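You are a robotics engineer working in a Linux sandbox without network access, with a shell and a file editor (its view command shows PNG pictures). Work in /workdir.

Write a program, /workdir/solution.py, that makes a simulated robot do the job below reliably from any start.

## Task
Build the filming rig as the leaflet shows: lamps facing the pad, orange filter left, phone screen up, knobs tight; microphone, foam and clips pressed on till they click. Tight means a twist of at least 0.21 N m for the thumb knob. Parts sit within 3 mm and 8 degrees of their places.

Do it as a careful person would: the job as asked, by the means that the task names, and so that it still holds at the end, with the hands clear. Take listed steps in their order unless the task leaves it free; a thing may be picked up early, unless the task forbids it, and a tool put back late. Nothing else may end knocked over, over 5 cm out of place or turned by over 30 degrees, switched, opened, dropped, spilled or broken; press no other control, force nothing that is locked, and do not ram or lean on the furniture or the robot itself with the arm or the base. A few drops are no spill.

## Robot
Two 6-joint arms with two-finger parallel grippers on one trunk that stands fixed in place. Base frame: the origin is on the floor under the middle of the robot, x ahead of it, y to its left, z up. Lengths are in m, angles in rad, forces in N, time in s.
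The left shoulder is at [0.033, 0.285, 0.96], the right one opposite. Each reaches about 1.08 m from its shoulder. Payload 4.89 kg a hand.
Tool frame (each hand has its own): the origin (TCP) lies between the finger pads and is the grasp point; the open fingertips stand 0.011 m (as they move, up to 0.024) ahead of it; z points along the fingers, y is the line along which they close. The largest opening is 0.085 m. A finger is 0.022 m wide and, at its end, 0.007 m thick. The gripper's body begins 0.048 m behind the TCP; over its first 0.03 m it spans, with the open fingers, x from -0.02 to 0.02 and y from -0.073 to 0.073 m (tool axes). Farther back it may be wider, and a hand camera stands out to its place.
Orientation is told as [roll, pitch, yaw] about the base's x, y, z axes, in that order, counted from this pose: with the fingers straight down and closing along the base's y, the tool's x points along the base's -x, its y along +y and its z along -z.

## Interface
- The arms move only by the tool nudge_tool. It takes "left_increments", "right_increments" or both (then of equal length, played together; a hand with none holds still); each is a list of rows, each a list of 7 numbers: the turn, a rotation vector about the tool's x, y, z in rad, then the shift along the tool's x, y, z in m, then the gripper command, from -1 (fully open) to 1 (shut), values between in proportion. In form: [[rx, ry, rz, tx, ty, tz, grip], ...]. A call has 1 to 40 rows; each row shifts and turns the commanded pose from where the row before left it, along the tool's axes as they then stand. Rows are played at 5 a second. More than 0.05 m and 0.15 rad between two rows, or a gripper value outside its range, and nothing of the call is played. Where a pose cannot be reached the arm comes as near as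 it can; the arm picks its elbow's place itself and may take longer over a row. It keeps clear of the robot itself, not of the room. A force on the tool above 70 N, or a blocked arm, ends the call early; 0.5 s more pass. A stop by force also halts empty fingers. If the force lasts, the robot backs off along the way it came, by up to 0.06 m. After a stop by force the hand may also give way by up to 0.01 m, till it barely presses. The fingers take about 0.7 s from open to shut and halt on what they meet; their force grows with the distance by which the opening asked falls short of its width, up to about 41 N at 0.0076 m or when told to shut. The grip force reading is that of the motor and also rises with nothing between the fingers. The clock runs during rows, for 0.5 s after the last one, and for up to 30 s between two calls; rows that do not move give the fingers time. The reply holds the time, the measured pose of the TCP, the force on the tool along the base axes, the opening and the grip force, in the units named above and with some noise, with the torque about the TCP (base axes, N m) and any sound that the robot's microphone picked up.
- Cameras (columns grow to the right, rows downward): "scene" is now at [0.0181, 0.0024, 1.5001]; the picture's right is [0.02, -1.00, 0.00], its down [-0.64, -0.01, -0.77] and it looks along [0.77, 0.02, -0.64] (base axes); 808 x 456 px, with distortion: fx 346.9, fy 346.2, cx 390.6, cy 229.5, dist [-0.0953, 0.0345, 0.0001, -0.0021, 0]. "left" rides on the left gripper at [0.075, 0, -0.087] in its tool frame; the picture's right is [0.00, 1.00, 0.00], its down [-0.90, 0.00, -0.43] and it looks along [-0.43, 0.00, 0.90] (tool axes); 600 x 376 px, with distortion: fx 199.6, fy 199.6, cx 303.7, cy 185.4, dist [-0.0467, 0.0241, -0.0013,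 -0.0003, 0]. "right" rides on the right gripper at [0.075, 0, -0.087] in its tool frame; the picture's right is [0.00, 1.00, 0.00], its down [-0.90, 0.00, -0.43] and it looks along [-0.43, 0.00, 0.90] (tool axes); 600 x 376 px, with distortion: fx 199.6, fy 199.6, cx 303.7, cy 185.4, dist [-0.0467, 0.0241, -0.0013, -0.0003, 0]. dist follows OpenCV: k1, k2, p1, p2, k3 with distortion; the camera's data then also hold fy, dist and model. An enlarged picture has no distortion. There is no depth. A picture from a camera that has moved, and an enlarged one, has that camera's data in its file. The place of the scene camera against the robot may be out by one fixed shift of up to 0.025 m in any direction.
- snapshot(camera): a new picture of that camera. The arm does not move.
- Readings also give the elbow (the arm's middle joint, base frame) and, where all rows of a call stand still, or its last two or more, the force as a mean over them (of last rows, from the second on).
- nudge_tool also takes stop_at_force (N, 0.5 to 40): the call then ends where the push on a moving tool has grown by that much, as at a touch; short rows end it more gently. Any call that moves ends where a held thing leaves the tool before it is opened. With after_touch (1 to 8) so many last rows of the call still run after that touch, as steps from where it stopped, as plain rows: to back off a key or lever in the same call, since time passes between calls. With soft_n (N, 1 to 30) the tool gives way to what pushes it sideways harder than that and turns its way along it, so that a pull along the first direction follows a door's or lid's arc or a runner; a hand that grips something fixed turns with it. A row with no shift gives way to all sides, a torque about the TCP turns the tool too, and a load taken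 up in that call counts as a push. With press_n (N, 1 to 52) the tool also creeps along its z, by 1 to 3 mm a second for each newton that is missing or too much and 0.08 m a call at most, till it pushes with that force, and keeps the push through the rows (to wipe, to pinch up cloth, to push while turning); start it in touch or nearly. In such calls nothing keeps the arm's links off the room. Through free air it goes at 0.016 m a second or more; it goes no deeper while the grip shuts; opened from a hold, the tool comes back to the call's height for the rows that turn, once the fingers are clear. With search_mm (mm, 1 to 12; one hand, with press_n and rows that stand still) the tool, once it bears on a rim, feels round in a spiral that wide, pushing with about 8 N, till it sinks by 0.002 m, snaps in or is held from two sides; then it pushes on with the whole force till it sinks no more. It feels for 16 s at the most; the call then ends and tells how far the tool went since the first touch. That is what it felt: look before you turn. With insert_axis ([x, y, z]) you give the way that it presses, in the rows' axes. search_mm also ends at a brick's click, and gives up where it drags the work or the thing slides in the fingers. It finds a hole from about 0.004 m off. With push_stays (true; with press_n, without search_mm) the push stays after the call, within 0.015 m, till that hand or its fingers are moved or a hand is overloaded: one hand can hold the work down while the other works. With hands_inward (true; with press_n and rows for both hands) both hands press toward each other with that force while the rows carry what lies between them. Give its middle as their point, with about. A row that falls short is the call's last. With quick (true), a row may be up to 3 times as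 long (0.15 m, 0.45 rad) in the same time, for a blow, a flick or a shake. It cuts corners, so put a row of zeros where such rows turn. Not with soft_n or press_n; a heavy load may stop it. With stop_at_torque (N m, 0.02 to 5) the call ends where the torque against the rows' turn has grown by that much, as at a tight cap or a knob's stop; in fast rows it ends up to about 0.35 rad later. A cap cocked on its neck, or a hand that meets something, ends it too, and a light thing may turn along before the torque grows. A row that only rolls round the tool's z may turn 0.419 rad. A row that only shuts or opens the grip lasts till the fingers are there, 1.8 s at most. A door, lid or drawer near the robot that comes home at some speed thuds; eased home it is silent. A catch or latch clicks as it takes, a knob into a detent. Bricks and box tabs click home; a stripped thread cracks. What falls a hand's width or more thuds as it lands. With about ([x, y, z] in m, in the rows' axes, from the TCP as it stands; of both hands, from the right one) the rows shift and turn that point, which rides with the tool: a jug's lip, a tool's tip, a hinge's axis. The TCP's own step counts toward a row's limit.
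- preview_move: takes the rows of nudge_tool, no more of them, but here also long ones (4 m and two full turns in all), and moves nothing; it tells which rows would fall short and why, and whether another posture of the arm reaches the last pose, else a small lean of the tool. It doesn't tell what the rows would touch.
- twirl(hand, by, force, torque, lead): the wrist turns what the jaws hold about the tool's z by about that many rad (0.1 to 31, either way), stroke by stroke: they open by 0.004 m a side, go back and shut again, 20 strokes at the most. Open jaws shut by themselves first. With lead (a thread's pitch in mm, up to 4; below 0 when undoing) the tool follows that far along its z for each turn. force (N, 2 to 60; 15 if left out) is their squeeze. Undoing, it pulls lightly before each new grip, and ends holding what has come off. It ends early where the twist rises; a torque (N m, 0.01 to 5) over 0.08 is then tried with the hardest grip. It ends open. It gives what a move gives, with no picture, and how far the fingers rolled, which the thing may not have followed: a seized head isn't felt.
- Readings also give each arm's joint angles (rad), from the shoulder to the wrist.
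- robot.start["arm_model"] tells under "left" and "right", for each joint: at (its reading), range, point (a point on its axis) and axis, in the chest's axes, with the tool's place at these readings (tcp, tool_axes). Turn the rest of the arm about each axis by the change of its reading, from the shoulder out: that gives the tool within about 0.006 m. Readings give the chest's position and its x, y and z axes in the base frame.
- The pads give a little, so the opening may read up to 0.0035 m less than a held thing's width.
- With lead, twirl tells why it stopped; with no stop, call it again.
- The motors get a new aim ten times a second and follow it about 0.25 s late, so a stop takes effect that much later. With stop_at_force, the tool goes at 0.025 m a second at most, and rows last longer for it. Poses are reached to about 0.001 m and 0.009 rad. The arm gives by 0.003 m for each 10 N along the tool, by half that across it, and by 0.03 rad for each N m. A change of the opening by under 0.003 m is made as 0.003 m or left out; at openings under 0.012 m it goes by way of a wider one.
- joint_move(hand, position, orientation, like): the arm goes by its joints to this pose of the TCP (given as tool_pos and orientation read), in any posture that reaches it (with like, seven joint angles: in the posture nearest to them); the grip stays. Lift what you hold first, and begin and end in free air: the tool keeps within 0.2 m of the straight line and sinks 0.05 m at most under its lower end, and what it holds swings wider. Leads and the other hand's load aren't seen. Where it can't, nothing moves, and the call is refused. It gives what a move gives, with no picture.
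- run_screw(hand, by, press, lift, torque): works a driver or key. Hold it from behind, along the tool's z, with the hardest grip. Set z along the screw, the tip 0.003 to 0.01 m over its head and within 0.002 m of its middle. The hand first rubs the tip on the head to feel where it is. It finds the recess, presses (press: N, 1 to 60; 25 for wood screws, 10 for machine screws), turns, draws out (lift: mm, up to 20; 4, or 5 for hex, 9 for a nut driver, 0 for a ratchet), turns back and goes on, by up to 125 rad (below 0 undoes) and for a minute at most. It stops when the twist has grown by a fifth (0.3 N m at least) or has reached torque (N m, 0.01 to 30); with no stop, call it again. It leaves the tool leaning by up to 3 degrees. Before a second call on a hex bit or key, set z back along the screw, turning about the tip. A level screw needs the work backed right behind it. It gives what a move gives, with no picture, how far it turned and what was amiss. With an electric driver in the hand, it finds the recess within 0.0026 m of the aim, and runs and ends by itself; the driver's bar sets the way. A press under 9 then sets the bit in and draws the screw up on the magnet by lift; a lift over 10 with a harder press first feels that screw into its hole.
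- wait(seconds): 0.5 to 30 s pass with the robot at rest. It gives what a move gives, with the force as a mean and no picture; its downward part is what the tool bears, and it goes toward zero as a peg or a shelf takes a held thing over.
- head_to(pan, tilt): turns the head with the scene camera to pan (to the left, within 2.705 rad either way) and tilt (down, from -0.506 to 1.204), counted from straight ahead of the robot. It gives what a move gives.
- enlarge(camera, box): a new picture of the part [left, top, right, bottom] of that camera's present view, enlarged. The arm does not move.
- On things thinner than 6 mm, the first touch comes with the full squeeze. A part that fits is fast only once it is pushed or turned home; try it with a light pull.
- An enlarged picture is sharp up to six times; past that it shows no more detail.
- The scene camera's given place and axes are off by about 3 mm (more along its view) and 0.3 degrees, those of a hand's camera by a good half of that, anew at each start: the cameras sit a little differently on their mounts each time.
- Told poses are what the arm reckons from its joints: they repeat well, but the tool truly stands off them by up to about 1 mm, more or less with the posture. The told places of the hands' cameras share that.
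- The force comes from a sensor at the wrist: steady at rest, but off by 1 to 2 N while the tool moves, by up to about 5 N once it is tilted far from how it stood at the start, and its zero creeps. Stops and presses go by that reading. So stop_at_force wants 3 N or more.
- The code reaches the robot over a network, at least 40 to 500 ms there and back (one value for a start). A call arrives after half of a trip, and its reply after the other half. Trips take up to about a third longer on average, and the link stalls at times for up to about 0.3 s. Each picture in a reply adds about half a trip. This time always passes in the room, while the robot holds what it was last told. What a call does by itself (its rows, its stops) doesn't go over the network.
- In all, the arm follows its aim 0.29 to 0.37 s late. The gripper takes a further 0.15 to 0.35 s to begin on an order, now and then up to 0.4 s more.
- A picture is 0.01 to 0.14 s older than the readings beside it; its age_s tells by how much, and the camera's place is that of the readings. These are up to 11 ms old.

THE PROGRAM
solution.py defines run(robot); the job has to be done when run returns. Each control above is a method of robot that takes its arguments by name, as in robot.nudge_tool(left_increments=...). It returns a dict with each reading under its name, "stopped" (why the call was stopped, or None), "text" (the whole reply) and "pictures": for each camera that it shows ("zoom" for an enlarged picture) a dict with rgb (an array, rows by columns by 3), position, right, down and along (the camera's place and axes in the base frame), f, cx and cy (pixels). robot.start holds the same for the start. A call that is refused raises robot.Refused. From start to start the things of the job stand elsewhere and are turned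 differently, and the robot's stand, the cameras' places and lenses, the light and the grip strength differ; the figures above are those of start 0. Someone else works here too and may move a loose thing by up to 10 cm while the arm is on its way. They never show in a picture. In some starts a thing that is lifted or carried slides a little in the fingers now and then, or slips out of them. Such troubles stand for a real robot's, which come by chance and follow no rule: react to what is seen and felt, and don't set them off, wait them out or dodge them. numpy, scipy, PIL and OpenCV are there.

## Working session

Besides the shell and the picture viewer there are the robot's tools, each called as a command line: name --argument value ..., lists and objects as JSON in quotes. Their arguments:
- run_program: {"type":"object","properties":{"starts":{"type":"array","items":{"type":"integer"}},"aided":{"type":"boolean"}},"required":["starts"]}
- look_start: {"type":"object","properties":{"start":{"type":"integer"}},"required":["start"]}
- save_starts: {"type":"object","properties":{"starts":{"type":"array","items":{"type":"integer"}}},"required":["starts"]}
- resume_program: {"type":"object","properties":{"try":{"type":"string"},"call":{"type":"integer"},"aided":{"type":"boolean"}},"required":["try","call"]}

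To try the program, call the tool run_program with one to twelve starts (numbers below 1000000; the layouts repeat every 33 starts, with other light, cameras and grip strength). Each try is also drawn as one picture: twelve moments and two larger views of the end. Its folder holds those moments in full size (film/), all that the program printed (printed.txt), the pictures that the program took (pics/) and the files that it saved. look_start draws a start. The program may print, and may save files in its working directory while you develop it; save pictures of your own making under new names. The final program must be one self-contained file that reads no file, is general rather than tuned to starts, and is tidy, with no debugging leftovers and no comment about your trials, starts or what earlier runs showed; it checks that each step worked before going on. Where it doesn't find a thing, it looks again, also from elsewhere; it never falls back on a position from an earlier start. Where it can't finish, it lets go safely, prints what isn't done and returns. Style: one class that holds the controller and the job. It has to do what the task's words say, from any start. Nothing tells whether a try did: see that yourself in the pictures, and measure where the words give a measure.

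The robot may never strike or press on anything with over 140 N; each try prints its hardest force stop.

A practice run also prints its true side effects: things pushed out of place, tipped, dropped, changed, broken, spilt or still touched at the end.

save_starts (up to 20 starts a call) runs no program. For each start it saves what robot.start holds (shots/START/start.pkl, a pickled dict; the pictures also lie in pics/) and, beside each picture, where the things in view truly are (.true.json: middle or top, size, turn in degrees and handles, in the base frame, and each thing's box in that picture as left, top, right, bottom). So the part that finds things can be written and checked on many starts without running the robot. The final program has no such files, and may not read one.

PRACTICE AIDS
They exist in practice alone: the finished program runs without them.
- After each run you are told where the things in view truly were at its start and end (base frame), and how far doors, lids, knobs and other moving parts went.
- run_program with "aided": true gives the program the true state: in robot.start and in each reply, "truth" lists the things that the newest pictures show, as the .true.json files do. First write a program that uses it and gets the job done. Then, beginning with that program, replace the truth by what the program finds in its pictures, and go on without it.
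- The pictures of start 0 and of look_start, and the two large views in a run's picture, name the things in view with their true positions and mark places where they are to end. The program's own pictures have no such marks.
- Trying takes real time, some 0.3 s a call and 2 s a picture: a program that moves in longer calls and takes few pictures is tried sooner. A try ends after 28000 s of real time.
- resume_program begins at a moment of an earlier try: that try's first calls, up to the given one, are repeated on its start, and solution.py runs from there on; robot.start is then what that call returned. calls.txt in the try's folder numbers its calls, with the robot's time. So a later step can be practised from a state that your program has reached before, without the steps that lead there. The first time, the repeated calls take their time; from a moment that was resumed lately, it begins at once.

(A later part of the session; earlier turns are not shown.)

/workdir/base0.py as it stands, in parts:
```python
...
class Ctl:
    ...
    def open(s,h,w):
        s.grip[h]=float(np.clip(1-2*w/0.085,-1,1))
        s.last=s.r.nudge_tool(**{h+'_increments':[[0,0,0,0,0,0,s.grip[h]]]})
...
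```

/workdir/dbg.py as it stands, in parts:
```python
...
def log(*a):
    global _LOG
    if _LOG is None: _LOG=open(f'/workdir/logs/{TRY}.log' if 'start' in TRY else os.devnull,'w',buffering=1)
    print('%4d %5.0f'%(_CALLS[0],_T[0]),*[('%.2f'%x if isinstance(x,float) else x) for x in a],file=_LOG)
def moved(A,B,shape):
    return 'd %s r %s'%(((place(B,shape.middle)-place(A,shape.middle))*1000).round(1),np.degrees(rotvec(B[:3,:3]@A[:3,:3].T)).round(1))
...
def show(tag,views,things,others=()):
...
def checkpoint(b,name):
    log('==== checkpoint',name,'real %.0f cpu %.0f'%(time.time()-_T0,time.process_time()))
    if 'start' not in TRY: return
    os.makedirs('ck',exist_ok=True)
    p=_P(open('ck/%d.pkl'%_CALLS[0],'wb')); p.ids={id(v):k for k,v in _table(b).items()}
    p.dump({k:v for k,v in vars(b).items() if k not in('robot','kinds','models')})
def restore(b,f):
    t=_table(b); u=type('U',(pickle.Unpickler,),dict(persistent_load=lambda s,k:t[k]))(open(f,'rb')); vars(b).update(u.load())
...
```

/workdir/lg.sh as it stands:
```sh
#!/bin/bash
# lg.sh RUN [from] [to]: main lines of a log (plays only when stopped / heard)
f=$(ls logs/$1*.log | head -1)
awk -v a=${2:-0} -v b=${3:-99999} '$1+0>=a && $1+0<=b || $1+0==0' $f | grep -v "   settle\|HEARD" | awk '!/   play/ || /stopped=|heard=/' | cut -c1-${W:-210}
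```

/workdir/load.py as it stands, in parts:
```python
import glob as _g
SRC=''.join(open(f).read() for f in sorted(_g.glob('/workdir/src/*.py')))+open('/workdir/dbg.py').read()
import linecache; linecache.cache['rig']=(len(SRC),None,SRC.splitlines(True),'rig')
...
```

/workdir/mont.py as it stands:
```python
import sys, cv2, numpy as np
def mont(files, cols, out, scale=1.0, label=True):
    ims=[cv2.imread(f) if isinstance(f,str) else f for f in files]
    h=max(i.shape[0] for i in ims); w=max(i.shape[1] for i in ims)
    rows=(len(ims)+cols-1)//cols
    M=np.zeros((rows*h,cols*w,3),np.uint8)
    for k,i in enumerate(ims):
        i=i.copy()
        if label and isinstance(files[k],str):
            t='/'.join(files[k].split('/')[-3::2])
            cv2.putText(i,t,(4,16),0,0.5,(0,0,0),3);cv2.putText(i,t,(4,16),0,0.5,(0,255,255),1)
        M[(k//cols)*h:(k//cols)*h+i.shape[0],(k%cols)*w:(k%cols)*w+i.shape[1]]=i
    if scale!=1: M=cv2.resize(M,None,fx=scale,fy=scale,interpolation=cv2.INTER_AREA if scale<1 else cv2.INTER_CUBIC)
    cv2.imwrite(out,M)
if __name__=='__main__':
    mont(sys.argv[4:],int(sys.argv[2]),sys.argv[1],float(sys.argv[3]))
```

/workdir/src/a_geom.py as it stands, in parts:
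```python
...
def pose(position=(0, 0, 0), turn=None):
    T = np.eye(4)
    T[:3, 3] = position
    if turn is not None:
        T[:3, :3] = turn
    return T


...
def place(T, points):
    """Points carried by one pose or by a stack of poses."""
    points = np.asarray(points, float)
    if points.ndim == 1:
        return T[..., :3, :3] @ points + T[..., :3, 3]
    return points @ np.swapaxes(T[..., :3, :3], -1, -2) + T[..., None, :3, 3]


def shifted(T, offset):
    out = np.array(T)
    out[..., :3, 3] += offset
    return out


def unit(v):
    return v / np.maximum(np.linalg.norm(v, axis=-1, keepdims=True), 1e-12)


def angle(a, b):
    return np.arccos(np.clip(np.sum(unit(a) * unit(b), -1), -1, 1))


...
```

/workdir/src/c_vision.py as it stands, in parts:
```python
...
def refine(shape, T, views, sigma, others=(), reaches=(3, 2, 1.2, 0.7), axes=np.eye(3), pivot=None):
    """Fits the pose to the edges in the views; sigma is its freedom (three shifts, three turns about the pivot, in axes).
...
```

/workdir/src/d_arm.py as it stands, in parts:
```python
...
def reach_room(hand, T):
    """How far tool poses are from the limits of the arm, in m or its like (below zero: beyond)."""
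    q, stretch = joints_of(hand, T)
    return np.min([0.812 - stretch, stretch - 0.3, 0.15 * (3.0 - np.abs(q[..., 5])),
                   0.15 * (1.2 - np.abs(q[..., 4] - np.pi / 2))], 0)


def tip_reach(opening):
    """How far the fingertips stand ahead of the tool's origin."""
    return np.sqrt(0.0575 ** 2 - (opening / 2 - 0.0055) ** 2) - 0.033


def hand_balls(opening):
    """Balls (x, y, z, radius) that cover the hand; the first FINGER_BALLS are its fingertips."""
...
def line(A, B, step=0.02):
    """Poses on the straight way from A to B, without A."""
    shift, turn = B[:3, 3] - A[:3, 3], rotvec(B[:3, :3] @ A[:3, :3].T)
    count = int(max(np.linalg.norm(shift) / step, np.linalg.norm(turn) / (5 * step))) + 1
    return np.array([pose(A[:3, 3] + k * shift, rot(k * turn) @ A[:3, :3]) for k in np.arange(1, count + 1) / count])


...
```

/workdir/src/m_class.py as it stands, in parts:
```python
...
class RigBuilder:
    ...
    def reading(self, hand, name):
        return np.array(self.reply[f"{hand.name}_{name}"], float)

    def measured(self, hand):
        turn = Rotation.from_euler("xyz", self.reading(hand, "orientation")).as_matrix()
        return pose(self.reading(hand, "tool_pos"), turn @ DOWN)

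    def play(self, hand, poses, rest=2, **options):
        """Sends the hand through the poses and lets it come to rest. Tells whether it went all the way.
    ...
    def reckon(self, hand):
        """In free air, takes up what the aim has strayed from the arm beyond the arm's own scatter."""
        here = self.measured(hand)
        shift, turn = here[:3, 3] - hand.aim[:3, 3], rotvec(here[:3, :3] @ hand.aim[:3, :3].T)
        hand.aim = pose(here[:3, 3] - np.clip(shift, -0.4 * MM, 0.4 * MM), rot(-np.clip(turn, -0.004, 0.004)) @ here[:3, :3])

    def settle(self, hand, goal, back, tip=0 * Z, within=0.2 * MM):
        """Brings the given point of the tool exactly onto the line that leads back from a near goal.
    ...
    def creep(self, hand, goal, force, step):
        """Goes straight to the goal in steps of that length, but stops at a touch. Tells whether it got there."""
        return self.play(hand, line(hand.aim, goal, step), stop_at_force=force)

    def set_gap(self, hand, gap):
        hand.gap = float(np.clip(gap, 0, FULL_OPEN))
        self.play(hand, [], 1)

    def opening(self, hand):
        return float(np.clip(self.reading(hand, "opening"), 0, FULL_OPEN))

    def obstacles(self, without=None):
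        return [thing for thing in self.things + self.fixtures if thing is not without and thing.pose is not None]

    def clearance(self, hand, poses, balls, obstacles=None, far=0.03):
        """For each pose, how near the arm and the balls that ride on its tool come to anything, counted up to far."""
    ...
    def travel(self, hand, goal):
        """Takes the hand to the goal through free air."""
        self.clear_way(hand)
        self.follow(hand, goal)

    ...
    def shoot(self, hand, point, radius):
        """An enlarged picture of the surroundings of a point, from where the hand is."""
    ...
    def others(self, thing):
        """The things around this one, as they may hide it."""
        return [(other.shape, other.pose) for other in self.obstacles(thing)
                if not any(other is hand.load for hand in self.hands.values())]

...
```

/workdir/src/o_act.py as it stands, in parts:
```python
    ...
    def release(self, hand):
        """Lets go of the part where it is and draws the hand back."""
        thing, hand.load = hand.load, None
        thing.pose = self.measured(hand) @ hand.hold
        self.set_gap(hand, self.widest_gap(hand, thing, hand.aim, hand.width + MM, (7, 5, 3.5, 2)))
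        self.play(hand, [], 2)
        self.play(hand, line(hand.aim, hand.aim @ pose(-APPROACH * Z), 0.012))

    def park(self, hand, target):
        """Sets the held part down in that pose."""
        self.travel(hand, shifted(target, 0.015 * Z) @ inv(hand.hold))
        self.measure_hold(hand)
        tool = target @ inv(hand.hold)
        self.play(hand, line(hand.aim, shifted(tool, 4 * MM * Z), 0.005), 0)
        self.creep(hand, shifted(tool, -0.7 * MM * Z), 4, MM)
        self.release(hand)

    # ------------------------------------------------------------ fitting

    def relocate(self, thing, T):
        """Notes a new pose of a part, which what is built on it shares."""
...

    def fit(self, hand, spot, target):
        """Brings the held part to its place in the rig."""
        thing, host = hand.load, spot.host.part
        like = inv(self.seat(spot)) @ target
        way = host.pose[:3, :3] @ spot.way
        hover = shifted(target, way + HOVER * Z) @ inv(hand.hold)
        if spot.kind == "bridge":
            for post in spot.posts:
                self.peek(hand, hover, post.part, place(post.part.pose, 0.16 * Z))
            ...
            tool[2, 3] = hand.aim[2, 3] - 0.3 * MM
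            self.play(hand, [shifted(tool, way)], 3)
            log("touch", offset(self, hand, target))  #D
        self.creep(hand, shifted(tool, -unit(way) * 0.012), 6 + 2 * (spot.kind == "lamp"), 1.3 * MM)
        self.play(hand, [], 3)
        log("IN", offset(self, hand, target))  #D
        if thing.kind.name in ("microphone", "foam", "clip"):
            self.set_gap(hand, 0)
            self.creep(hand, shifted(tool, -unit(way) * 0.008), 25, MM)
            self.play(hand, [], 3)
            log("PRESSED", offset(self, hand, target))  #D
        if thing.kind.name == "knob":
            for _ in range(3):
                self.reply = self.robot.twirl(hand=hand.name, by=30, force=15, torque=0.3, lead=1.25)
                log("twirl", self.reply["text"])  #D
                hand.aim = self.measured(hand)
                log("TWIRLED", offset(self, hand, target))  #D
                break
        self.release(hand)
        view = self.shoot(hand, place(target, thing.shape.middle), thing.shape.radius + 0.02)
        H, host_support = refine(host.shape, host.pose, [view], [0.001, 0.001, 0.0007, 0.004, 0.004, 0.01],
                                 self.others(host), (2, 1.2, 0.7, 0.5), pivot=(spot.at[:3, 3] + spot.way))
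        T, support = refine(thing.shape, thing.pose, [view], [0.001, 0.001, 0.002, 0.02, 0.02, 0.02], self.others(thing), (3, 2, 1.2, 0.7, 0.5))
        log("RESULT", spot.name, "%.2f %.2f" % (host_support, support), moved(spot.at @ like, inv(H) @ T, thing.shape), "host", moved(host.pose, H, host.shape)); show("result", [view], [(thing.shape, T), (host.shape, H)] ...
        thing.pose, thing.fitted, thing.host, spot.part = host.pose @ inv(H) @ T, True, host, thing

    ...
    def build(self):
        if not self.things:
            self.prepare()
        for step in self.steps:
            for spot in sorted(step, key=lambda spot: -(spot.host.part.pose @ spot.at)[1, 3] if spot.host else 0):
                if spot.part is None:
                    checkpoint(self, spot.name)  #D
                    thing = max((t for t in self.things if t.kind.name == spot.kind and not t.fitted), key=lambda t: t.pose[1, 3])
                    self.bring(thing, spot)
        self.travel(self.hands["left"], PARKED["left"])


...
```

View /workdir/runs/017_start15/film.png

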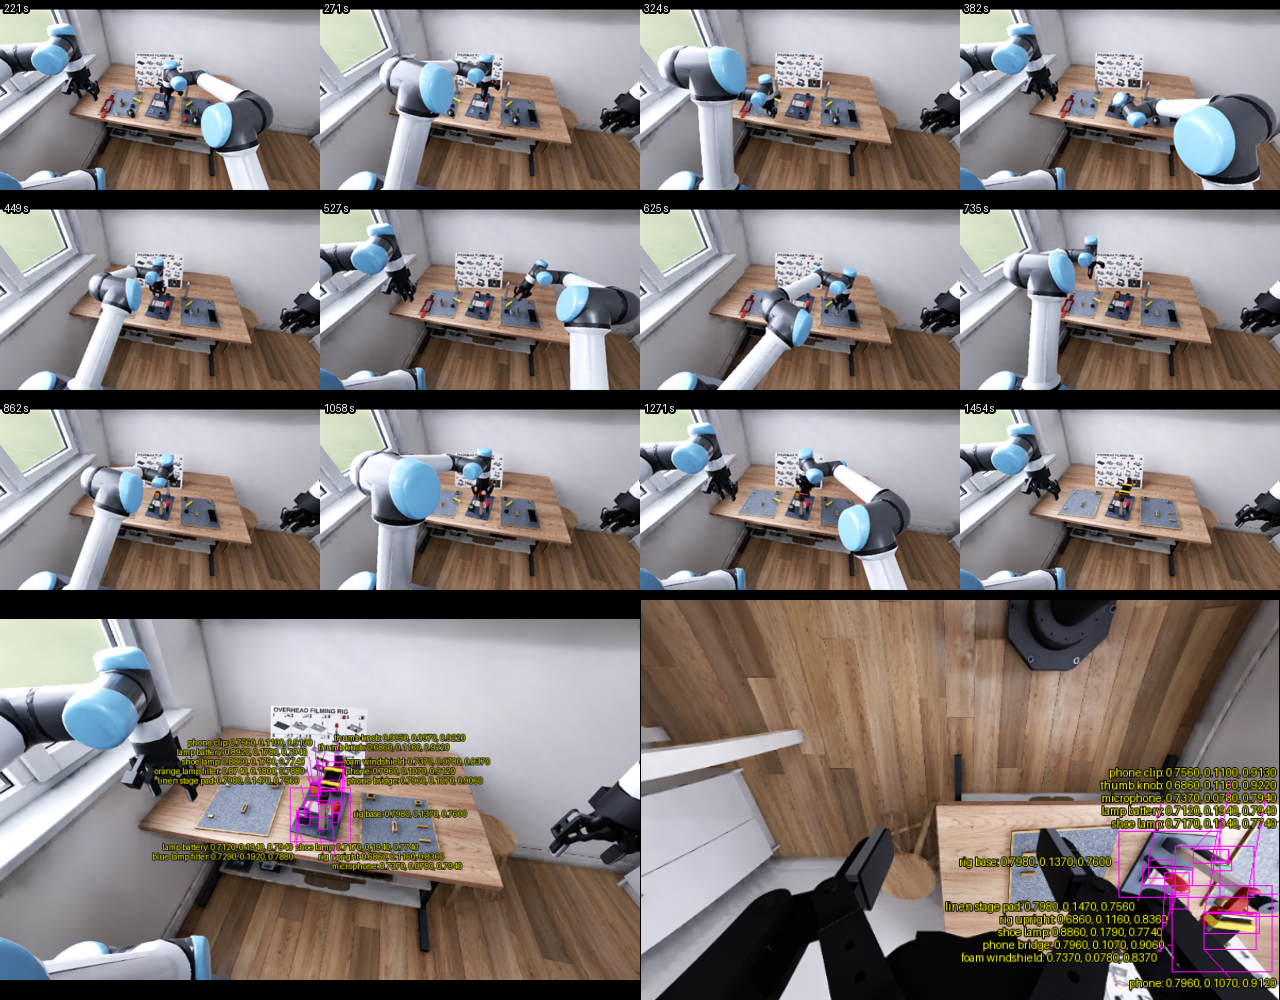

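```bash
cd /workdir && grep -A26 " twirl " logs/017* | grep -v "^chest\|^head\|elbow\|^right_" | cut -c1-400 | grep -v "play\|RESULT\|checkp"; cd runs/017_start15/ov; python ../../../mont.py ../../../tmp/a.png 3 1 0378_host0.jpg 0393_result0.jpg 0410_host0.jpg 0412_hold0.jpg 0420_result0.jpg 0451_result0.jpg 0500_hold0.jpg 0511_result0.jpg 0543_result0.jpg
```

```text
 416  1058 twirl time_s: 1057.8
left_tool_pos: [0.6844, 0.1162, 0.9413]
left_orientation: [-0.005, 0.011, -2.869]
left_ft_force: [-0.3, 0.6, 0.3]
left_mean force: [0.05, 0.07, 0.36]
left_ft_torque: [-0.12, -0.02, 0.0]
left_opening: 0.0473
left_grasp_force: 0.1
left_joint angles: [0.262, 0.532, 0.0, 1.414, 1.953, 1.58, -2.606]
fingers rolled: 16.93
strokes: 6
 416  1058 TWIRLED off [-5.8 -2.5  5.5] r [  0.2   1.  110.8] F [0.  0.1 0.4]
--
 447  1206 twirl time_s: 1205.5
left_tool_pos: [0.8959, 0.095, 0.9488]
left_orientation: [-0.002, 0.262, -2.892]
left_ft_force: [0.1, 0.2, -0.3]
left_mean force: [0.73, -0.4, 1.23]
left_ft_torque: [-0.06, 0.0, 0.01]
left_opening: 0.0476
left_grasp_force: 0.0
left_joint angles: [0.255, 0.965, 0.0, 0.714, 1.908, 1.698, -2.651]
fingers rolled: 15.708
strokes: 6
 447  1206 TWIRLED off [-1.6 -9.2 11.3] r [ 0.1  0.1 -0.4] F [ 0.7 -0.4  1.2]
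```

View /workdir/tmp/a.png

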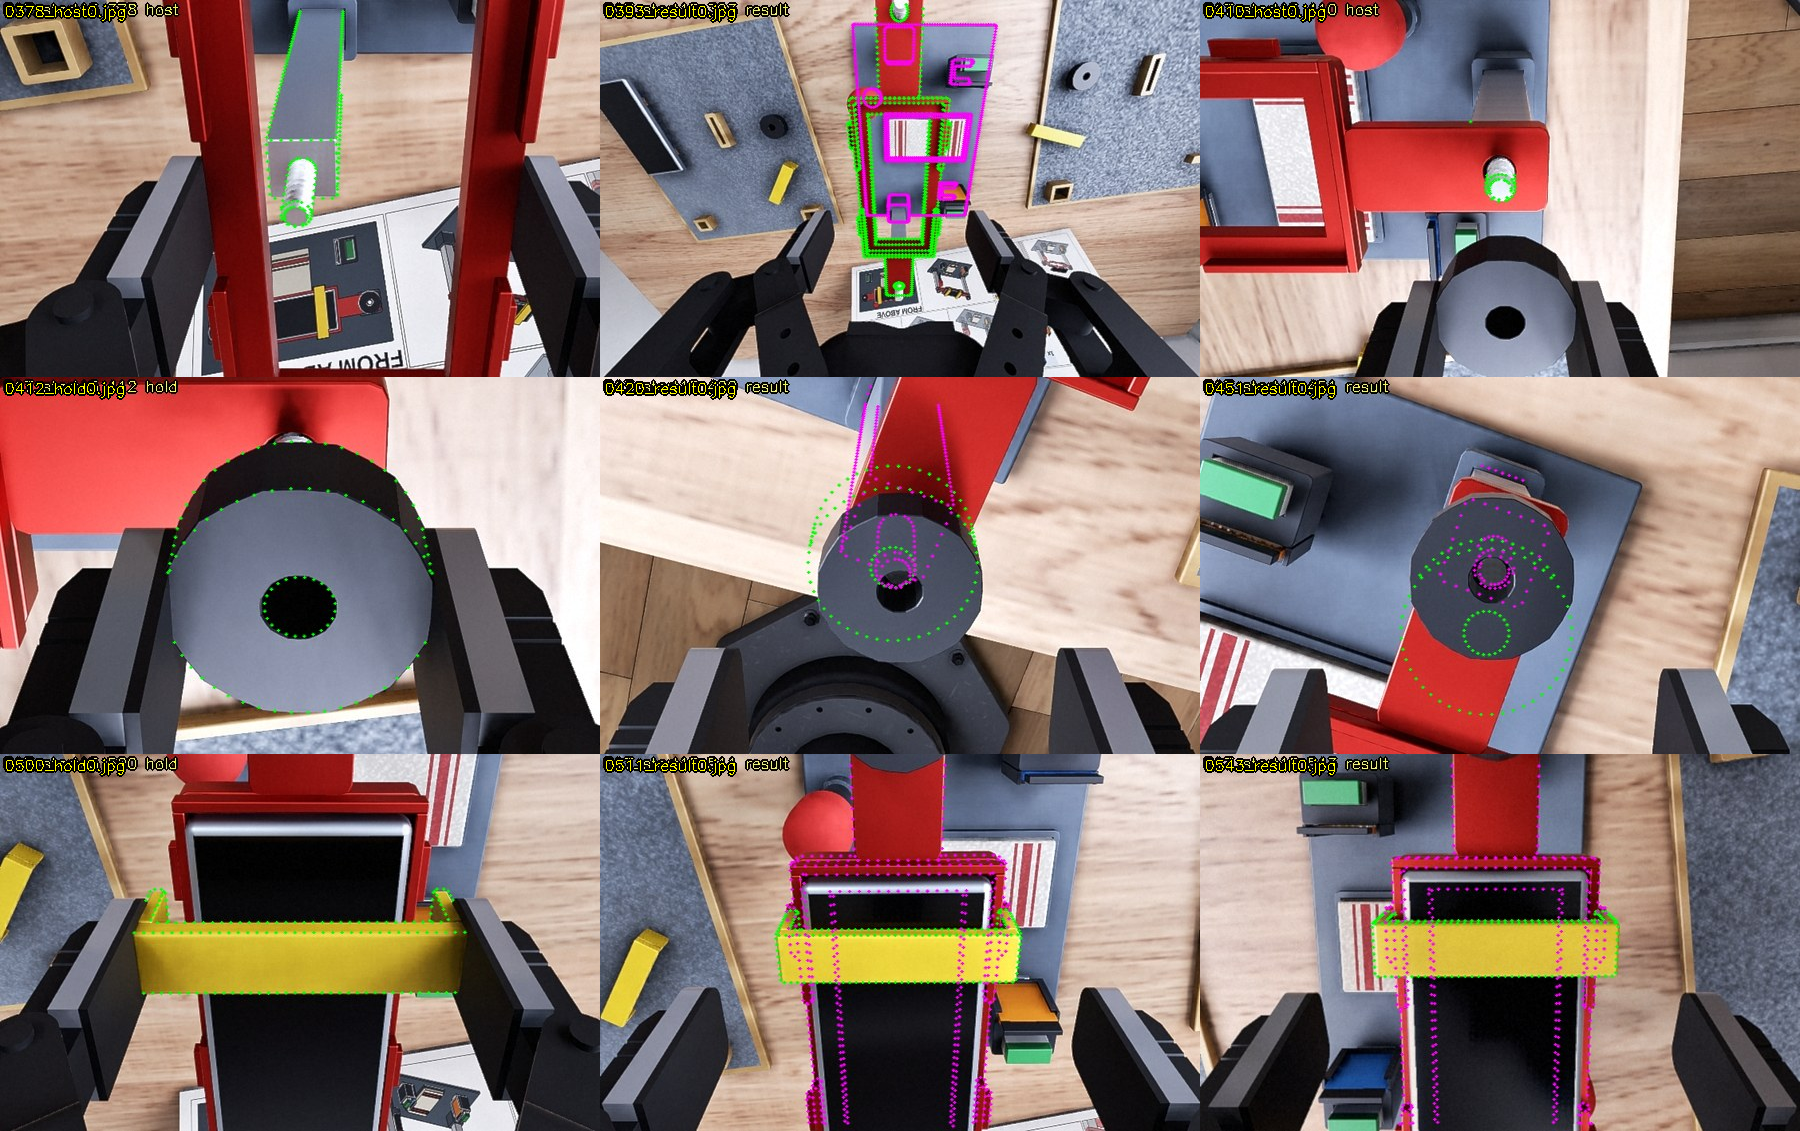

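```bash
cd /workdir && python - <<'E'
s=open('src/o_act.py').read()
old=s[s.index('''        if thing.kind.name == "knob":
            for _ in range(3):'''):s.index('''        view = self.shoot(hand, place(target, thing.shape.middle), thing.shape.radius + 0.02)''')]
new='''        self.release(hand)
        if thing.kind.name == "knob":
            self.tighten(hand, thing)
            self.play(hand, line(hand.aim, hand.aim @ pose(-APPROACH * Z), 0.012))
'''
s=s.replace(old,new)
s=s.replace("shifted(tool, -unit(way) * 0.008), 25, MM)","shifted(tool, -unit(way) * 0.016), 25, MM)")
s=s.replace('''    def fit(self, hand, spot, target):''','''    def stroke(self, hand, knob):
        """The longest turn that the hand can give the knob with little tilt, as tool poses in the frame of its rim's middle."""
        rim, best = pose(place(knob.pose, 12.5 * MM * Z)), []
        for tilt in np.radians([0, 10, -10, 20, -20, 30, -30, 40, -40, 50, -50]):
            grip = pose(turn=rot(tilt * Y) @ DOWN) @ pose((6 * MM - tip_reach(0.032)) * Z)
            poses = np.array([pose(turn=rot(-yaw * Z)) @ grip for yaw in np.radians(np.arange(0, 720, 7.5))])
            free = np.min([reach_room(hand.name, rim @ poses @ pose(-back * Z)) for back in (0, APPROACH)], 0) > 0.004
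            free &= self.clearance(hand, shifted(rim @ poses, -MM * Z), hand_balls(0.044), self.obstacles(knob)) > 0.5 * MM
            ends = np.flatnonzero(np.r_[True, ~free, True])
            longest = np.diff(ends).argmax()
            arc = poses[ends[longest]:ends[longest + 1] - 1]
            if len(arc) > len(best) and len(best) < 14:
                best = arc[max(0, len(arc) // 2 - 12):][:25]
        return best

    def twist(self, hand, knob):
        """The torque on the tool about the knob's axis."""
        lever = self.measured(hand)[:3, 3] - knob.pose[:3, 3]
        return (self.reading(hand, "ft_torque") + np.cross(lever, self.reading(hand, "ft_force")))[2]

    def tighten(self, hand, knob):
        arc = self.stroke(hand, knob)
        log("stroke", len(arc), np.degrees(angle(arc[0][:3, 2], -Z)))  #D
        self.set_gap(hand, 0.044)
        self.travel(hand, pose(place(knob.pose, 12.5 * MM * Z)) @ arc[0] @ pose(-APPROACH * Z))
        turned = 0
        for number in range(30):
            view = self.shoot(hand, place(knob.pose, knob.shape.middle), 0.025)
            T, support = refine(knob.shape, knob.pose, [view], [0.001, 0.001, 0.002, 0.005, 0.005, 1e-4], self.others(knob), (2, 1.2, 0.7, 0.5))
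            log("knob", "turned %.1f support %.2f" % (turned, support), moved(knob.pose, T, knob.shape), 1000 * T[:3, 3]); show("knob", [view], [(knob.shape, T)])  #D
            knob.pose = T
            poses = pose(place(knob.pose, 12.5 * MM * Z)) @ arc
            self.settle(hand, poses[0], Z, within=0.4 * MM)
            zero = self.twist(hand, knob)
            self.set_gap(hand, 0)
            self.play(hand, [], 2)
            log("  shut", self.twist(hand, knob) - zero, self.reading(hand, "ft_force"), 1000 * self.opening(hand))  #D
            self.play(hand, poses[1:], 3, stop_at_torque=0.12)
            stopped = self.reply["stopped"]
            done = np.abs(poses - hand.aim).max((1, 2)).argmin()
            turned += done * np.radians(7.5)
            log("  end", done, self.twist(hand, knob) - zero, self.reading(hand, "ft_force"), self.reading(hand, "ft_torque"))  #D
            if stopped:
                axis = pose(knob.pose[:3, 3])
                for k in range(40):
                    self.play(hand, [axis @ pose(turn=rot(-0.03 * Z)) @ inv(axis) @ hand.aim], 3)
                    log("  step", k, self.twist(hand, knob) - zero, self.reading(hand, "ft_force"), self.reading(hand, "ft_torque"), 1000 * self.opening(hand))  #D
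                    if self.twist(hand, knob) - zero > 0.4:
                        break
            self.set_gap(hand, 0.044)
            self.play(hand, [], 2)
            log("  open", self.twist(hand, knob) - zero)  #D
            if stopped:
                return
            self.play(hand, poses[done::-1])
            self.reckon(hand)

    def fit(self, hand, spot, target):''')
open('src/o_act.py','w').write(s)
E
echo '{"15": ["017_start15", 393]}' > resume.json; ls runs/017_start15/ck; sed -n '300,310p' runs/017_start15/calls.txt; head -3 runs/017_start15/calls.txt; sed -i 's/        self.travel(self.hands\["left"\], PARKED\["left"\])/        self.travel(self.hands["left"], PARKED["left"])/; s/                    checkpoint(self, spot.name)  #D/                    if checkpoint(self, spot.name): return  #D/' src/o_act.py; python - <<'E'
s=open('/workdir/dbg.py').read()
s=s.replace("if k not in('robot','kinds','models')})","if k not in('robot','kinds','models')})\n    return name==(open('/workdir/stopat').read().strip() if os.path.exists('/workdir/stopat') else None)")
open('/workdir/dbg.py','w').write(s)
E
echo phone > stopat
```

```text
117.pkl
148.pkl
181.pkl
209.pkl
239.pkl
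268.pkl
298.pkl
328.pkl
360.pkl
393.pkl
420.pkl
451.pkl
479.pkl
511.pkl
545.pkl
87.pkl
300 729.2 s enlarge
301 732.5 s nudge_tool
302 732.8 s enlarge
303 735.2 s nudge_tool
304 743.6 s nudge_tool
305 744.0 s enlarge
306 746.0 s nudge_tool
307 748.0 s nudge_tool
308 751.4 s nudge_tool
309 753.2 s nudge_tool
310 754.7 s nudge_tool
1 9.1 s nudge_tool
2 12.3 s nudge_tool
3 12.7 s enlarge
```

resume_program --try "017_start15" --call 393

```text
start 15: the program ran to its end; ended at 1901 s after 396 calls; force stops 0; side effects: none; picture: runs/018_start15/film.png
truly, at the start (base frame, m): rig base middle [0.798, 0.137, 0.76], turned 175.0 degrees; linen stage pad middle [0.862, 0.456, 0.754], turned -84.0 degrees; shoe lamp middle [0.648, 0.325, 0.772], turned 147.0 degrees; lamp battery middle [0.635, 0.435, 0.767], turned 135.0 degrees; orange lamp filter middle [0.74, 0.431, 0.774], turned -86.0 degrees; rig upright middle [0.9, 0.356, 0.834], turned -86.0 degrees; shoe lamp middle [0.67, -0.128, 0.772], turned 121.0 degrees; lamp battery middle [0.76, -0.096, 0.767], turned -83.0 degrees; blue lamp filter middle [0.76, -0.141, 0.774], turned -87.0 degrees; rig upright middle [0.91, -0.047, 0.834], turned -87.0 degrees; phone bridge middle [0.705, 0.538, 0.754], turned -173.0 degrees; phone middle [0.751, -0.246, 0.76], turned 3.0 degrees; microphone middle [0.911, -0.237, 0.792], turned -87.0 degrees; foam windshield middle [0.676, -0.057, 0.765], turned 135.0 degrees; thumb knob middle [0.734, 0.342, 0.757], turned 34.0 degrees; phone clip middle [0.807, 0.331, 0.753], turned -18.0 degrees
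truly, at the end (base frame, m): rig base middle [0.798, 0.137, 0.76], turned 175.0 degrees; linen stage pad middle [0.798, 0.147, 0.756], turned -5.0 degrees; shoe lamp middle [0.717, 0.194, 0.774], turned -5.0 degrees; lamp battery middle [0.712, 0.194, 0.794], turned -5.0 degrees; orange lamp filter middle [0.874, 0.18, 0.788], turned -5.0 degrees; rig upright middle [0.685, 0.117, 0.836], turned 84.0 degrees; shoe lamp middle [0.886, 0.179, 0.774], turned 175.0 degrees; lamp battery middle [0.892, 0.178, 0.794], turned -5.0 degrees; blue lamp filter middle [0.729, 0.192, 0.788], turned 175.0 degrees; rig upright middle [0.904, 0.097, 0.836], turned -97.0 degrees; phone bridge middle [0.796, 0.107, 0.906], turned 175.0 degrees; phone middle [0.751, -0.246, 0.76], turned 3.0 degrees; microphone middle [0.737, 0.078, 0.794], turned 91.0 degrees; foam windshield middle [0.737, 0.078, 0.837], turned -21.0 degrees; thumb knob middle [0.686, 0.117, 0.917], turned 177.0 degrees; phone clip middle [0.807, 0.331, 0.753], turned -18.0 degrees
```

```bash
cd /workdir && W=170 ./lg.sh 018 | grep -v "inspect\|  shut\|  open" | sed 's/stopped=stopped in row//; s/(left hand)//;s/(right hand)//; s/stop_at_force//' | head -150
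```

```text
 393     0 ==== checkpoint right knob real 265 cpu 6
 397   960 PLAN right knob 0.58 left 1 tilt [0.23 0.21] w 0.03
 400   969 pick knob left gap 51.8 support 0.97 d [ 0.5 -1.3 -0. ] r [-0.1 -0.   0. ]
 407   982 hold [0.99 0.98 0.64] d [ 0.2 -0.1  0.3] r [-0.1  0.1 -0. ] open 32.0
 411   994 host upright support 0.90 d [-0.9  -0.39  0.18] r [-0. -0. -0.] lean [-0.12  0.18]
 413   997 hold [0.94 0.94 0.6 ] d [-0.1  0.   0.1] r [-0.1  0.1  0. ] open 32.0
 419  1012    play left 28 {'': 6} miss [-0.   0.2 20. ] [-0.1 -0.2 -0.1] F [0.5 0.5 1.4] open 32.0  14 : FORCE
 420  1013 IN off [-0.2 -0.1  8. ] r [ 0.1  0.3 -0.1] F [0.2 0.4 1. ]
 423  1019 stroke 25 0.00
 426  1023 knob turned 0.0 support 1.00 d [-0.1  0.2  0.1] r [-0.  0. -0.] [684.44 116.02 915.1 ]
 431  1041   end 24 0.02 [0.4 0.2 0.2] [-0.02  0.02  0.02]
 435  1052 knob turned 3.1 support 1.00 d [-0.1  0.2 -0.4] r [-0.  0.  0.] [684.37 116.21 914.65]
 441  1069   end 24 0.02 [2.1 0.7 0.1] [-0.07 -0.36  0.02]
 445  1079 knob turned 6.3 support 1.00 d [ 0.2  0.  -0.6] r [-0.  0.  0.] [684.55 116.23 914.04]
 450  1094   end 24 0.02 [ 0.1 -0.2  0.4] [-0.14 -0.04  0.03]
 454  1103 knob turned 9.4 support 0.99 d [ 0.1  0.1 -0.4] r [-0.  0.  0.] [684.67 116.34 913.63]
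 458  1115   end 24 0.02 [0.  0.1 0.6] [-0.1   0.    0.02]
 462  1125 knob turned 12.6 support 0.99 d [ 0.1 -0.  -0.5] r [-0.  0.  0.] [684.81 116.3  913.11]
 466  1138   end 24 0.03 [-0.3 -0.7  0.4] [-0.13 -0.08  0.03]
 470  1148 knob turned 15.7 support 0.99 d [-0.2 -0.2 -0.8] r [-0.  0.  0.] [684.65 116.07 912.31]
 475  1164   end 24 0.05 [ 1.4 -0.8  0.1] [-0.13 -0.25  0.04]
 479  1173 knob turned 18.8 support 0.99 d [-0.2  0.1 -0.6] r [-0.  0.  0.] [684.44 116.17 911.68]
 483  1185   end 24 0.02 [ 2.1 -0.3  0.4] [-0.17 -0.23  0.02]
 487  1195 knob turned 22.0 support 0.99 d [ 0.2  0.1 -0.5] r [-0.  0.  0.] [684.64 116.24 911.17]
 491  1208   end 24 0.01 [ 1.3 -0.3  0.5] [-0.29 -0.25  0.01]
 495  1218 knob turned 25.1 support 1.00 d [ 0.1 -0.3 -0.7] r [-0.  0.  0.] [684.69 115.95 910.45]
 500  1232   end 24 0.02 [0.3 0.5 0.2] [-0.09 -0.01  0.01]
 504  1242 knob turned 28.3 support 0.99 d [-0.2  0.3 -0.4] r [-0.  0.  0.] [684.53 116.2  910.  ]
 508  1254   end 24 0.06 [ 1.9 -0.2  0.1] [-0.24 -0.18  0.04]
 512  1263 knob turned 31.4 support 0.99 d [ 0.1 -0.1 -0.6] r [-0.  0.  0.] [684.58 116.09 909.41]
 516  1276   end 24 0.03 [1.9 0.7 0.1] [-0.2  -0.33  0.03]
 520  1286 knob turned 34.6 support 1.00 d [-0.2 -0.2 -1. ] r [-0.  0.  0.] [684.37 115.93 908.45]
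 526  1303   end 24 0.03 [1.8 0.7 0.2] [-0.09 -0.17  0.03]
 530  1312 knob turned 37.7 support 1.00 d [ 0.3  0.1 -0.4] r [-0.  0.  0.] [684.63 116.05 908.02]
 534  1319    play left 27 {'stop_at_torque': 0.12} miss [ 0.5 -0.1  0.4] [  0.4  -0.2 167.8] F [-0.6  0.3  1.2] open 31.3  3 : the torqu
 534  1319   end 2 -0.12 [-0.6  0.3  1.2] [-0.12 -0.11 -0.11]
 535  1321   step 0 0.06 [0.7 0.3 0.6] [-0.11  0.    0.07] 31.30
 536  1323   step 1 0.09 [0.  0.3 1.1] [-0.09 -0.03  0.1 ] 31.30
 537  1325   step 2 0.11 [0.1 0.9 0.4] [-0.17  0.    0.12] 31.30
 538  1327   step 3 0.17 [0.  0.6 0.3] [-0.13 -0.02  0.18] 31.30
 539  1329   step 4 0.15 [-0.1  0.8  0.9] [-0.15 -0.01  0.16] 31.30
 540  1330   step 5 0.15 [-0.3  0.9  0. ] [-0.17 -0.06  0.16] 31.30
 541  1332   step 6 0.18 [-0.4  0.3  0.3] [-0.09 -0.06  0.19] 31.30
 542  1334   step 7 0.22 [-0.5  0.3  0.6] [-0.08 -0.06  0.23] 31.30
 543  1336   step 8 0.23 [-0.2  0.3  0.2] [-0.1  -0.03  0.24] 31.30
 544  1338   step 9 0.26 [-0.3  0.6  0.5] [-0.13 -0.04  0.27] 31.30
 545  1340   step 10 0.28 [0.1 0.5 0.5] [-0.12  0.01  0.29] 31.30
 546  1342   step 11 0.30 [0.2 0.3 0.6] [-0.11  0.04  0.31] 31.30
 547  1344   step 12 0.35 [ 0.4 -0.1  0.5] [-0.03  0.05  0.36] 31.30
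 548  1345   step 13 0.36 [0.2 0.4 0.4] [-0.11  0.04  0.37] 31.30
 549  1347   step 14 0.40 [0.2 0.1 0.5] [-0.08  0.03  0.41] 31.30
 553  1352 RESULT right knob 0.86 0.99 d [-0.4 -0.1  1. ] r [ 0.5  0.1 -0.1] host d [0.1 0.4 0. ] r [ 0.1  0.  -0.1]
 553  1352 ==== checkpoint left knob real 456 cpu 11
 558  1368 PLAN left knob 0.66 left 1 tilt [14.73 15.12] w 0.03
 562  1384 pick knob left gap 51.8 support 0.96 d [ 0.1 -1.7 -0.1] r [-0. -0. -0.]
 570  1401 hold [0.96 0.89 0.67] d [-0.1 -0.1  0.8] r [-0.   0.3  0. ] open 31.6
 574  1409 host upright support 0.79 d [-0.19 -1.06 -0.23] r [-0.  0. -0.] lean [-0.15  0.09]
 576  1412 hold [0.98 0.98 0.68] d [-0.3  0.   0.4] r [ 0. -0.  0.] open 31.6
 578  1419    play left 28 {'': 6} miss [-0.4  0.2 19.7] [ 0.2  0.  -0.2] F [0.  0.5 1.2] open 31.6  15 : FORCE
 579  1420 IN off [-0.4 -0.2  7.7] r [ 0.   0.2 -0.2] F [0.1 0.7 0.5]
 582  1426 stroke 15 10.00
 585  1436 knob turned 0.0 support 1.00 d [0.6 0.5 0.6] r [-0.  0.  0.] [904.14  96.67 915.5 ]
 590  1451   end 14 0.06 [0.1 0.7 0.8] [-0.02 -0.3   0.06]
 594  1458 knob turned 1.8 support 1.00 d [ 0.3  0.6 -0.3] r [-0.  0. -0.] [904.43  97.27 915.16]
 600  1473   end 14 0.07 [-0.9  0.2  0.7] [ 0.   -0.18  0.07]
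 604  1481 knob turned 3.7 support 1.00 d [-0.1  0.2 -0.9] r [-0. -0.  0.] [904.34  97.49 914.27]
 608  1492   end 14 0.07 [-0.2  0.3  0.6] [-0.06 -0.15  0.05]
 612  1500 knob turned 5.5 support 1.00 d [-0.  -0.3 -0.4] r [-0. -0. -0.] [904.34  97.2  913.91]
 616  1511   end 14 0.04 [-0.2 -0.1  0.4] [-0.03 -0.14  0.04]
 620  1518 knob turned 7.3 support 1.00 d [ 0.   0.2 -0.4] r [-0. -0.  0.] [904.37  97.39 913.5 ]
 625  1533   end 14 0.05 [-0.2  0.6  0.7] [-0.12 -0.11  0.03]
 629  1540 knob turned 9.2 support 1.00 d [-0.2  0.  -0.5] r [-0. -0.  0.] [904.18  97.43 912.98]
 633  1552   end 14 0.02 [-0.4  0.9  0.7] [-0.13 -0.1   0.03]
 637  1560 knob turned 11.0 support 0.99 d [ 0.2 -0.1 -0.4] r [-0. -0.  0.] [904.35  97.34 912.63]
 642  1574   end 14 0.06 [-0.1  0.6  1.2] [-0.09 -0.12  0.04]
 646  1581 knob turned 12.8 support 1.00 d [-0.2 -0.1 -0.3] r [ 0. -0. -0.] [904.16  97.27 912.36]
 650  1593   end 14 0.05 [-0.1  0.4  0.5] [-0.07 -0.15  0.05]
 654  1600 knob turned 14.7 support 0.99 d [-0.   0.2 -0.1] r [-0. -0.  0.] [904.16  97.47 912.27]
 658  1611   end 14 0.06 [-0.3  0.4  0.6] [-0.07 -0.12  0.05]
 662  1618 knob turned 16.5 support 0.99 d [ 0.1  0.  -0.4] r [-0. -0.  0.] [904.25  97.47 911.86]
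 666  1629   end 14 0.05 [-0.1  0.3  0.4] [-0.08 -0.12  0.04]
 670  1636 knob turned 18.3 support 1.00 d [ 0.1 -0.2 -0.5] r [ 0. -0.  0.] [904.37  97.32 911.39]
 674  1647   end 14 0.02 [-0.2  0.   0.8] [-0.02 -0.12  0.03]
 678  1655 knob turned 20.2 support 0.99 d [-0.1  0.1 -0.3] r [-0. -0.  0.] [904.29  97.39 911.1 ]
 682  1665   end 14 0.04 [-0.3  0.   1. ] [-0.01 -0.15  0.04]
 686  1672 knob turned 22.0 support 1.00 d [ 0.1  0.  -0.4] r [-0. -0.  0.] [904.37  97.41 910.72]
 692  1688   end 14 0.07 [-0.1  0.4  0.3] [-0.1  -0.18  0.04]
 696  1695 knob turned 23.8 support 0.99 d [-0.  -0.1 -0.5] r [-0. -0.  0.] [904.35  97.27 910.26]
 701  1710   end 14 0.05 [-0.7  0.1  0.4] [-0.05 -0.12  0.04]
 705  1718 knob turned 25.7 support 1.00 d [ 0.1  0.1 -0.4] r [-0.  0.  0.] [904.41  97.4  909.84]
 709  1730   end 14 0.08 [-1.2 -0.1  0.7] [-0.02 -0.19  0.04]
 713  1738 knob turned 27.5 support 1.00 d [ 0.1 -0.  -0.4] r [-0.  0.  0.] [904.54  97.38 909.49]
 717  1749   end 14 0.03 [-0.5  0.   1.2] [-0.15 -0.04  0.03]
 721  1757 knob turned 29.3 support 1.00 d [ 0.  -0.3 -0.3] r [-0. -0.  0.] [904.54  97.12 909.17]
 725  1768   end 14 0.07 [-1.5  0.4  0.8] [-0.08 -0.24  0.05]
 729  1776 knob turned 31.2 support 0.99 d [-0.2  0.3 -0.3] r [-0. -0.  0.] [904.39  97.42 908.85]
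 733  1787   end 14 0.04 [-0.3  0.   0.7] [-0.16 -0.06  0.03]
 737  1795 knob turned 33.0 support 1.00 d [-0.2  0.  -0.7] r [ 0. -0.  0.] [904.14  97.43 908.14]
 743  1810   end 14 0.06 [-0.9 -0.2  0.6] [-0.02 -0.13  0.04]
 747  1818 knob turned 34.8 support 0.98 d [ 0.2 -0.1 -0.1] r [-0.  0.  0.] [904.33  97.38 908.05]
 751  1830   end 14 0.05 [-1.1 -0.7  1.2] [-0.15 -0.18  0.04]
 755  1839 knob turned 36.7 support 1.00 d [ 0.1 -0.1 -0.3] r [ 0. -0.  0.] [904.47  97.24 907.7 ]
 759  1847    play left 17 {'stop_at_torque': 0.12} miss [-1.7 -1.8 -0.4] [ 0.1 -0.  39.6] F [ 0.5 -0.2  1.3] open 32.0  10 : the torque 
 759  1847   end 9 -0.07 [ 0.5 -0.2  1.3] [ 0.   -0.06 -0.09]
 760  1849   step 0 0.11 [-0.5  0.   0.4] [-0.06 -0.1   0.09] 32.00
 761  1851   step 1 0.10 [-0.7  0.5  0.2] [-0.12 -0.12  0.08] 32.00
 762  1853   step 2 0.09 [-0.5  0.1  0.6] [-0.04 -0.06  0.07] 32.00
 763  1855   step 3 0.12 [-0.7  0.4  0.2] [-0.07 -0.1   0.1 ] 32.00
 764  1857   step 4 0.15 [-0.6 -0.1  0.8] [ 0.   -0.09  0.13] 32.00
 765  1858   step 5 0.17 [-0.8  0.3  0.8] [-0.06 -0.14  0.15] 32.00
 766  1860   step 6 0.18 [-1.1  0.5  0.2] [-0.11 -0.2   0.16] 32.00
 767  1862   step 7 0.18 [-1.1  0.5  0.6] [-0.09 -0.15  0.16] 32.00
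 768  1864   step 8 0.20 [-0.8  0.1  0.9] [-0.05 -0.1   0.18] 32.00
 769  1866   step 9 0.23 [-0.8  0.1  0.8] [-0.06 -0.08  0.21] 32.00
 770  1868   step 10 0.24 [-0.5  0.1  0.5] [-0.05 -0.09  0.22] 32.00
 771  1870   step 11 0.26 [-0.8  0.3  0.5] [-0.12 -0.14  0.24] 32.00
 772  1871   step 12 0.25 [-0.4 -0.2  0.3] [-0.09 -0.1   0.23] 32.00
 773  1873   step 13 0.24 [-0.5  0.   0.4] [-0.07 -0.06  0.22] 32.00
 774  1875   step 14 0.20 [-0.3  0.4  0.3] [-0.12 -0.06  0.18] 32.00
 775  1877   step 15 0.23 [-1.  -0.1  0.1] [-0.09 -0.14  0.21] 32.00
 776  1879   step 16 0.18 [-0.4  0.   0.3] [-0.09 -0.08  0.16] 31.60
 777  1880   step 17 0.19 [-1.5  0.3  0.8] [-0.08 -0.18  0.17] 31.60
 778  1882   step 18 0.18 [-1.2  0.   0.7] [-0.05 -0.15  0.16] 31.60
 779  1884   step 19 0.14 [-0.4  0.   0.7] [-0.09 -0.07  0.12] 31.60
 780  1886   step 20 0.18 [-1.4  0.6  0.4] [-0.13 -0.17  0.16] 31.30
 781  1888   step 21 0.27 [-1.1 -0.4  0.8] [-0.13 -0.11  0.25] 31.30
 782  1890   step 22 0.32 [-1.2 -0.1  0.7] [-0.08 -0.13  0.3 ] 31.30
 783  1892   step 23 0.31 [-0.8 -0.1  0.6] [-0.06 -0.09  0.29] 30.90
 784  1893   step 24 0.34 [-0.9 -0.7  1. ] [-0.02 -0.06  0.32] 30.90
 785  1895   step 25 0.42 [-2.2 -0.5  0.5] [-0.11 -0.18  0.39] 30.90
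 789  1901 RESULT left knob 0.35 1.00 d [ 1.1 -0.6  0.7] r [ 0.  -0.1 -0.2] host d [0.2 0.  0. ] r [ 0. -0.  0.]
 789  1901 ==== checkpoint phone real 735 cpu 18
 789  1901 ==== checkpoint end real 735 cpu 18
```

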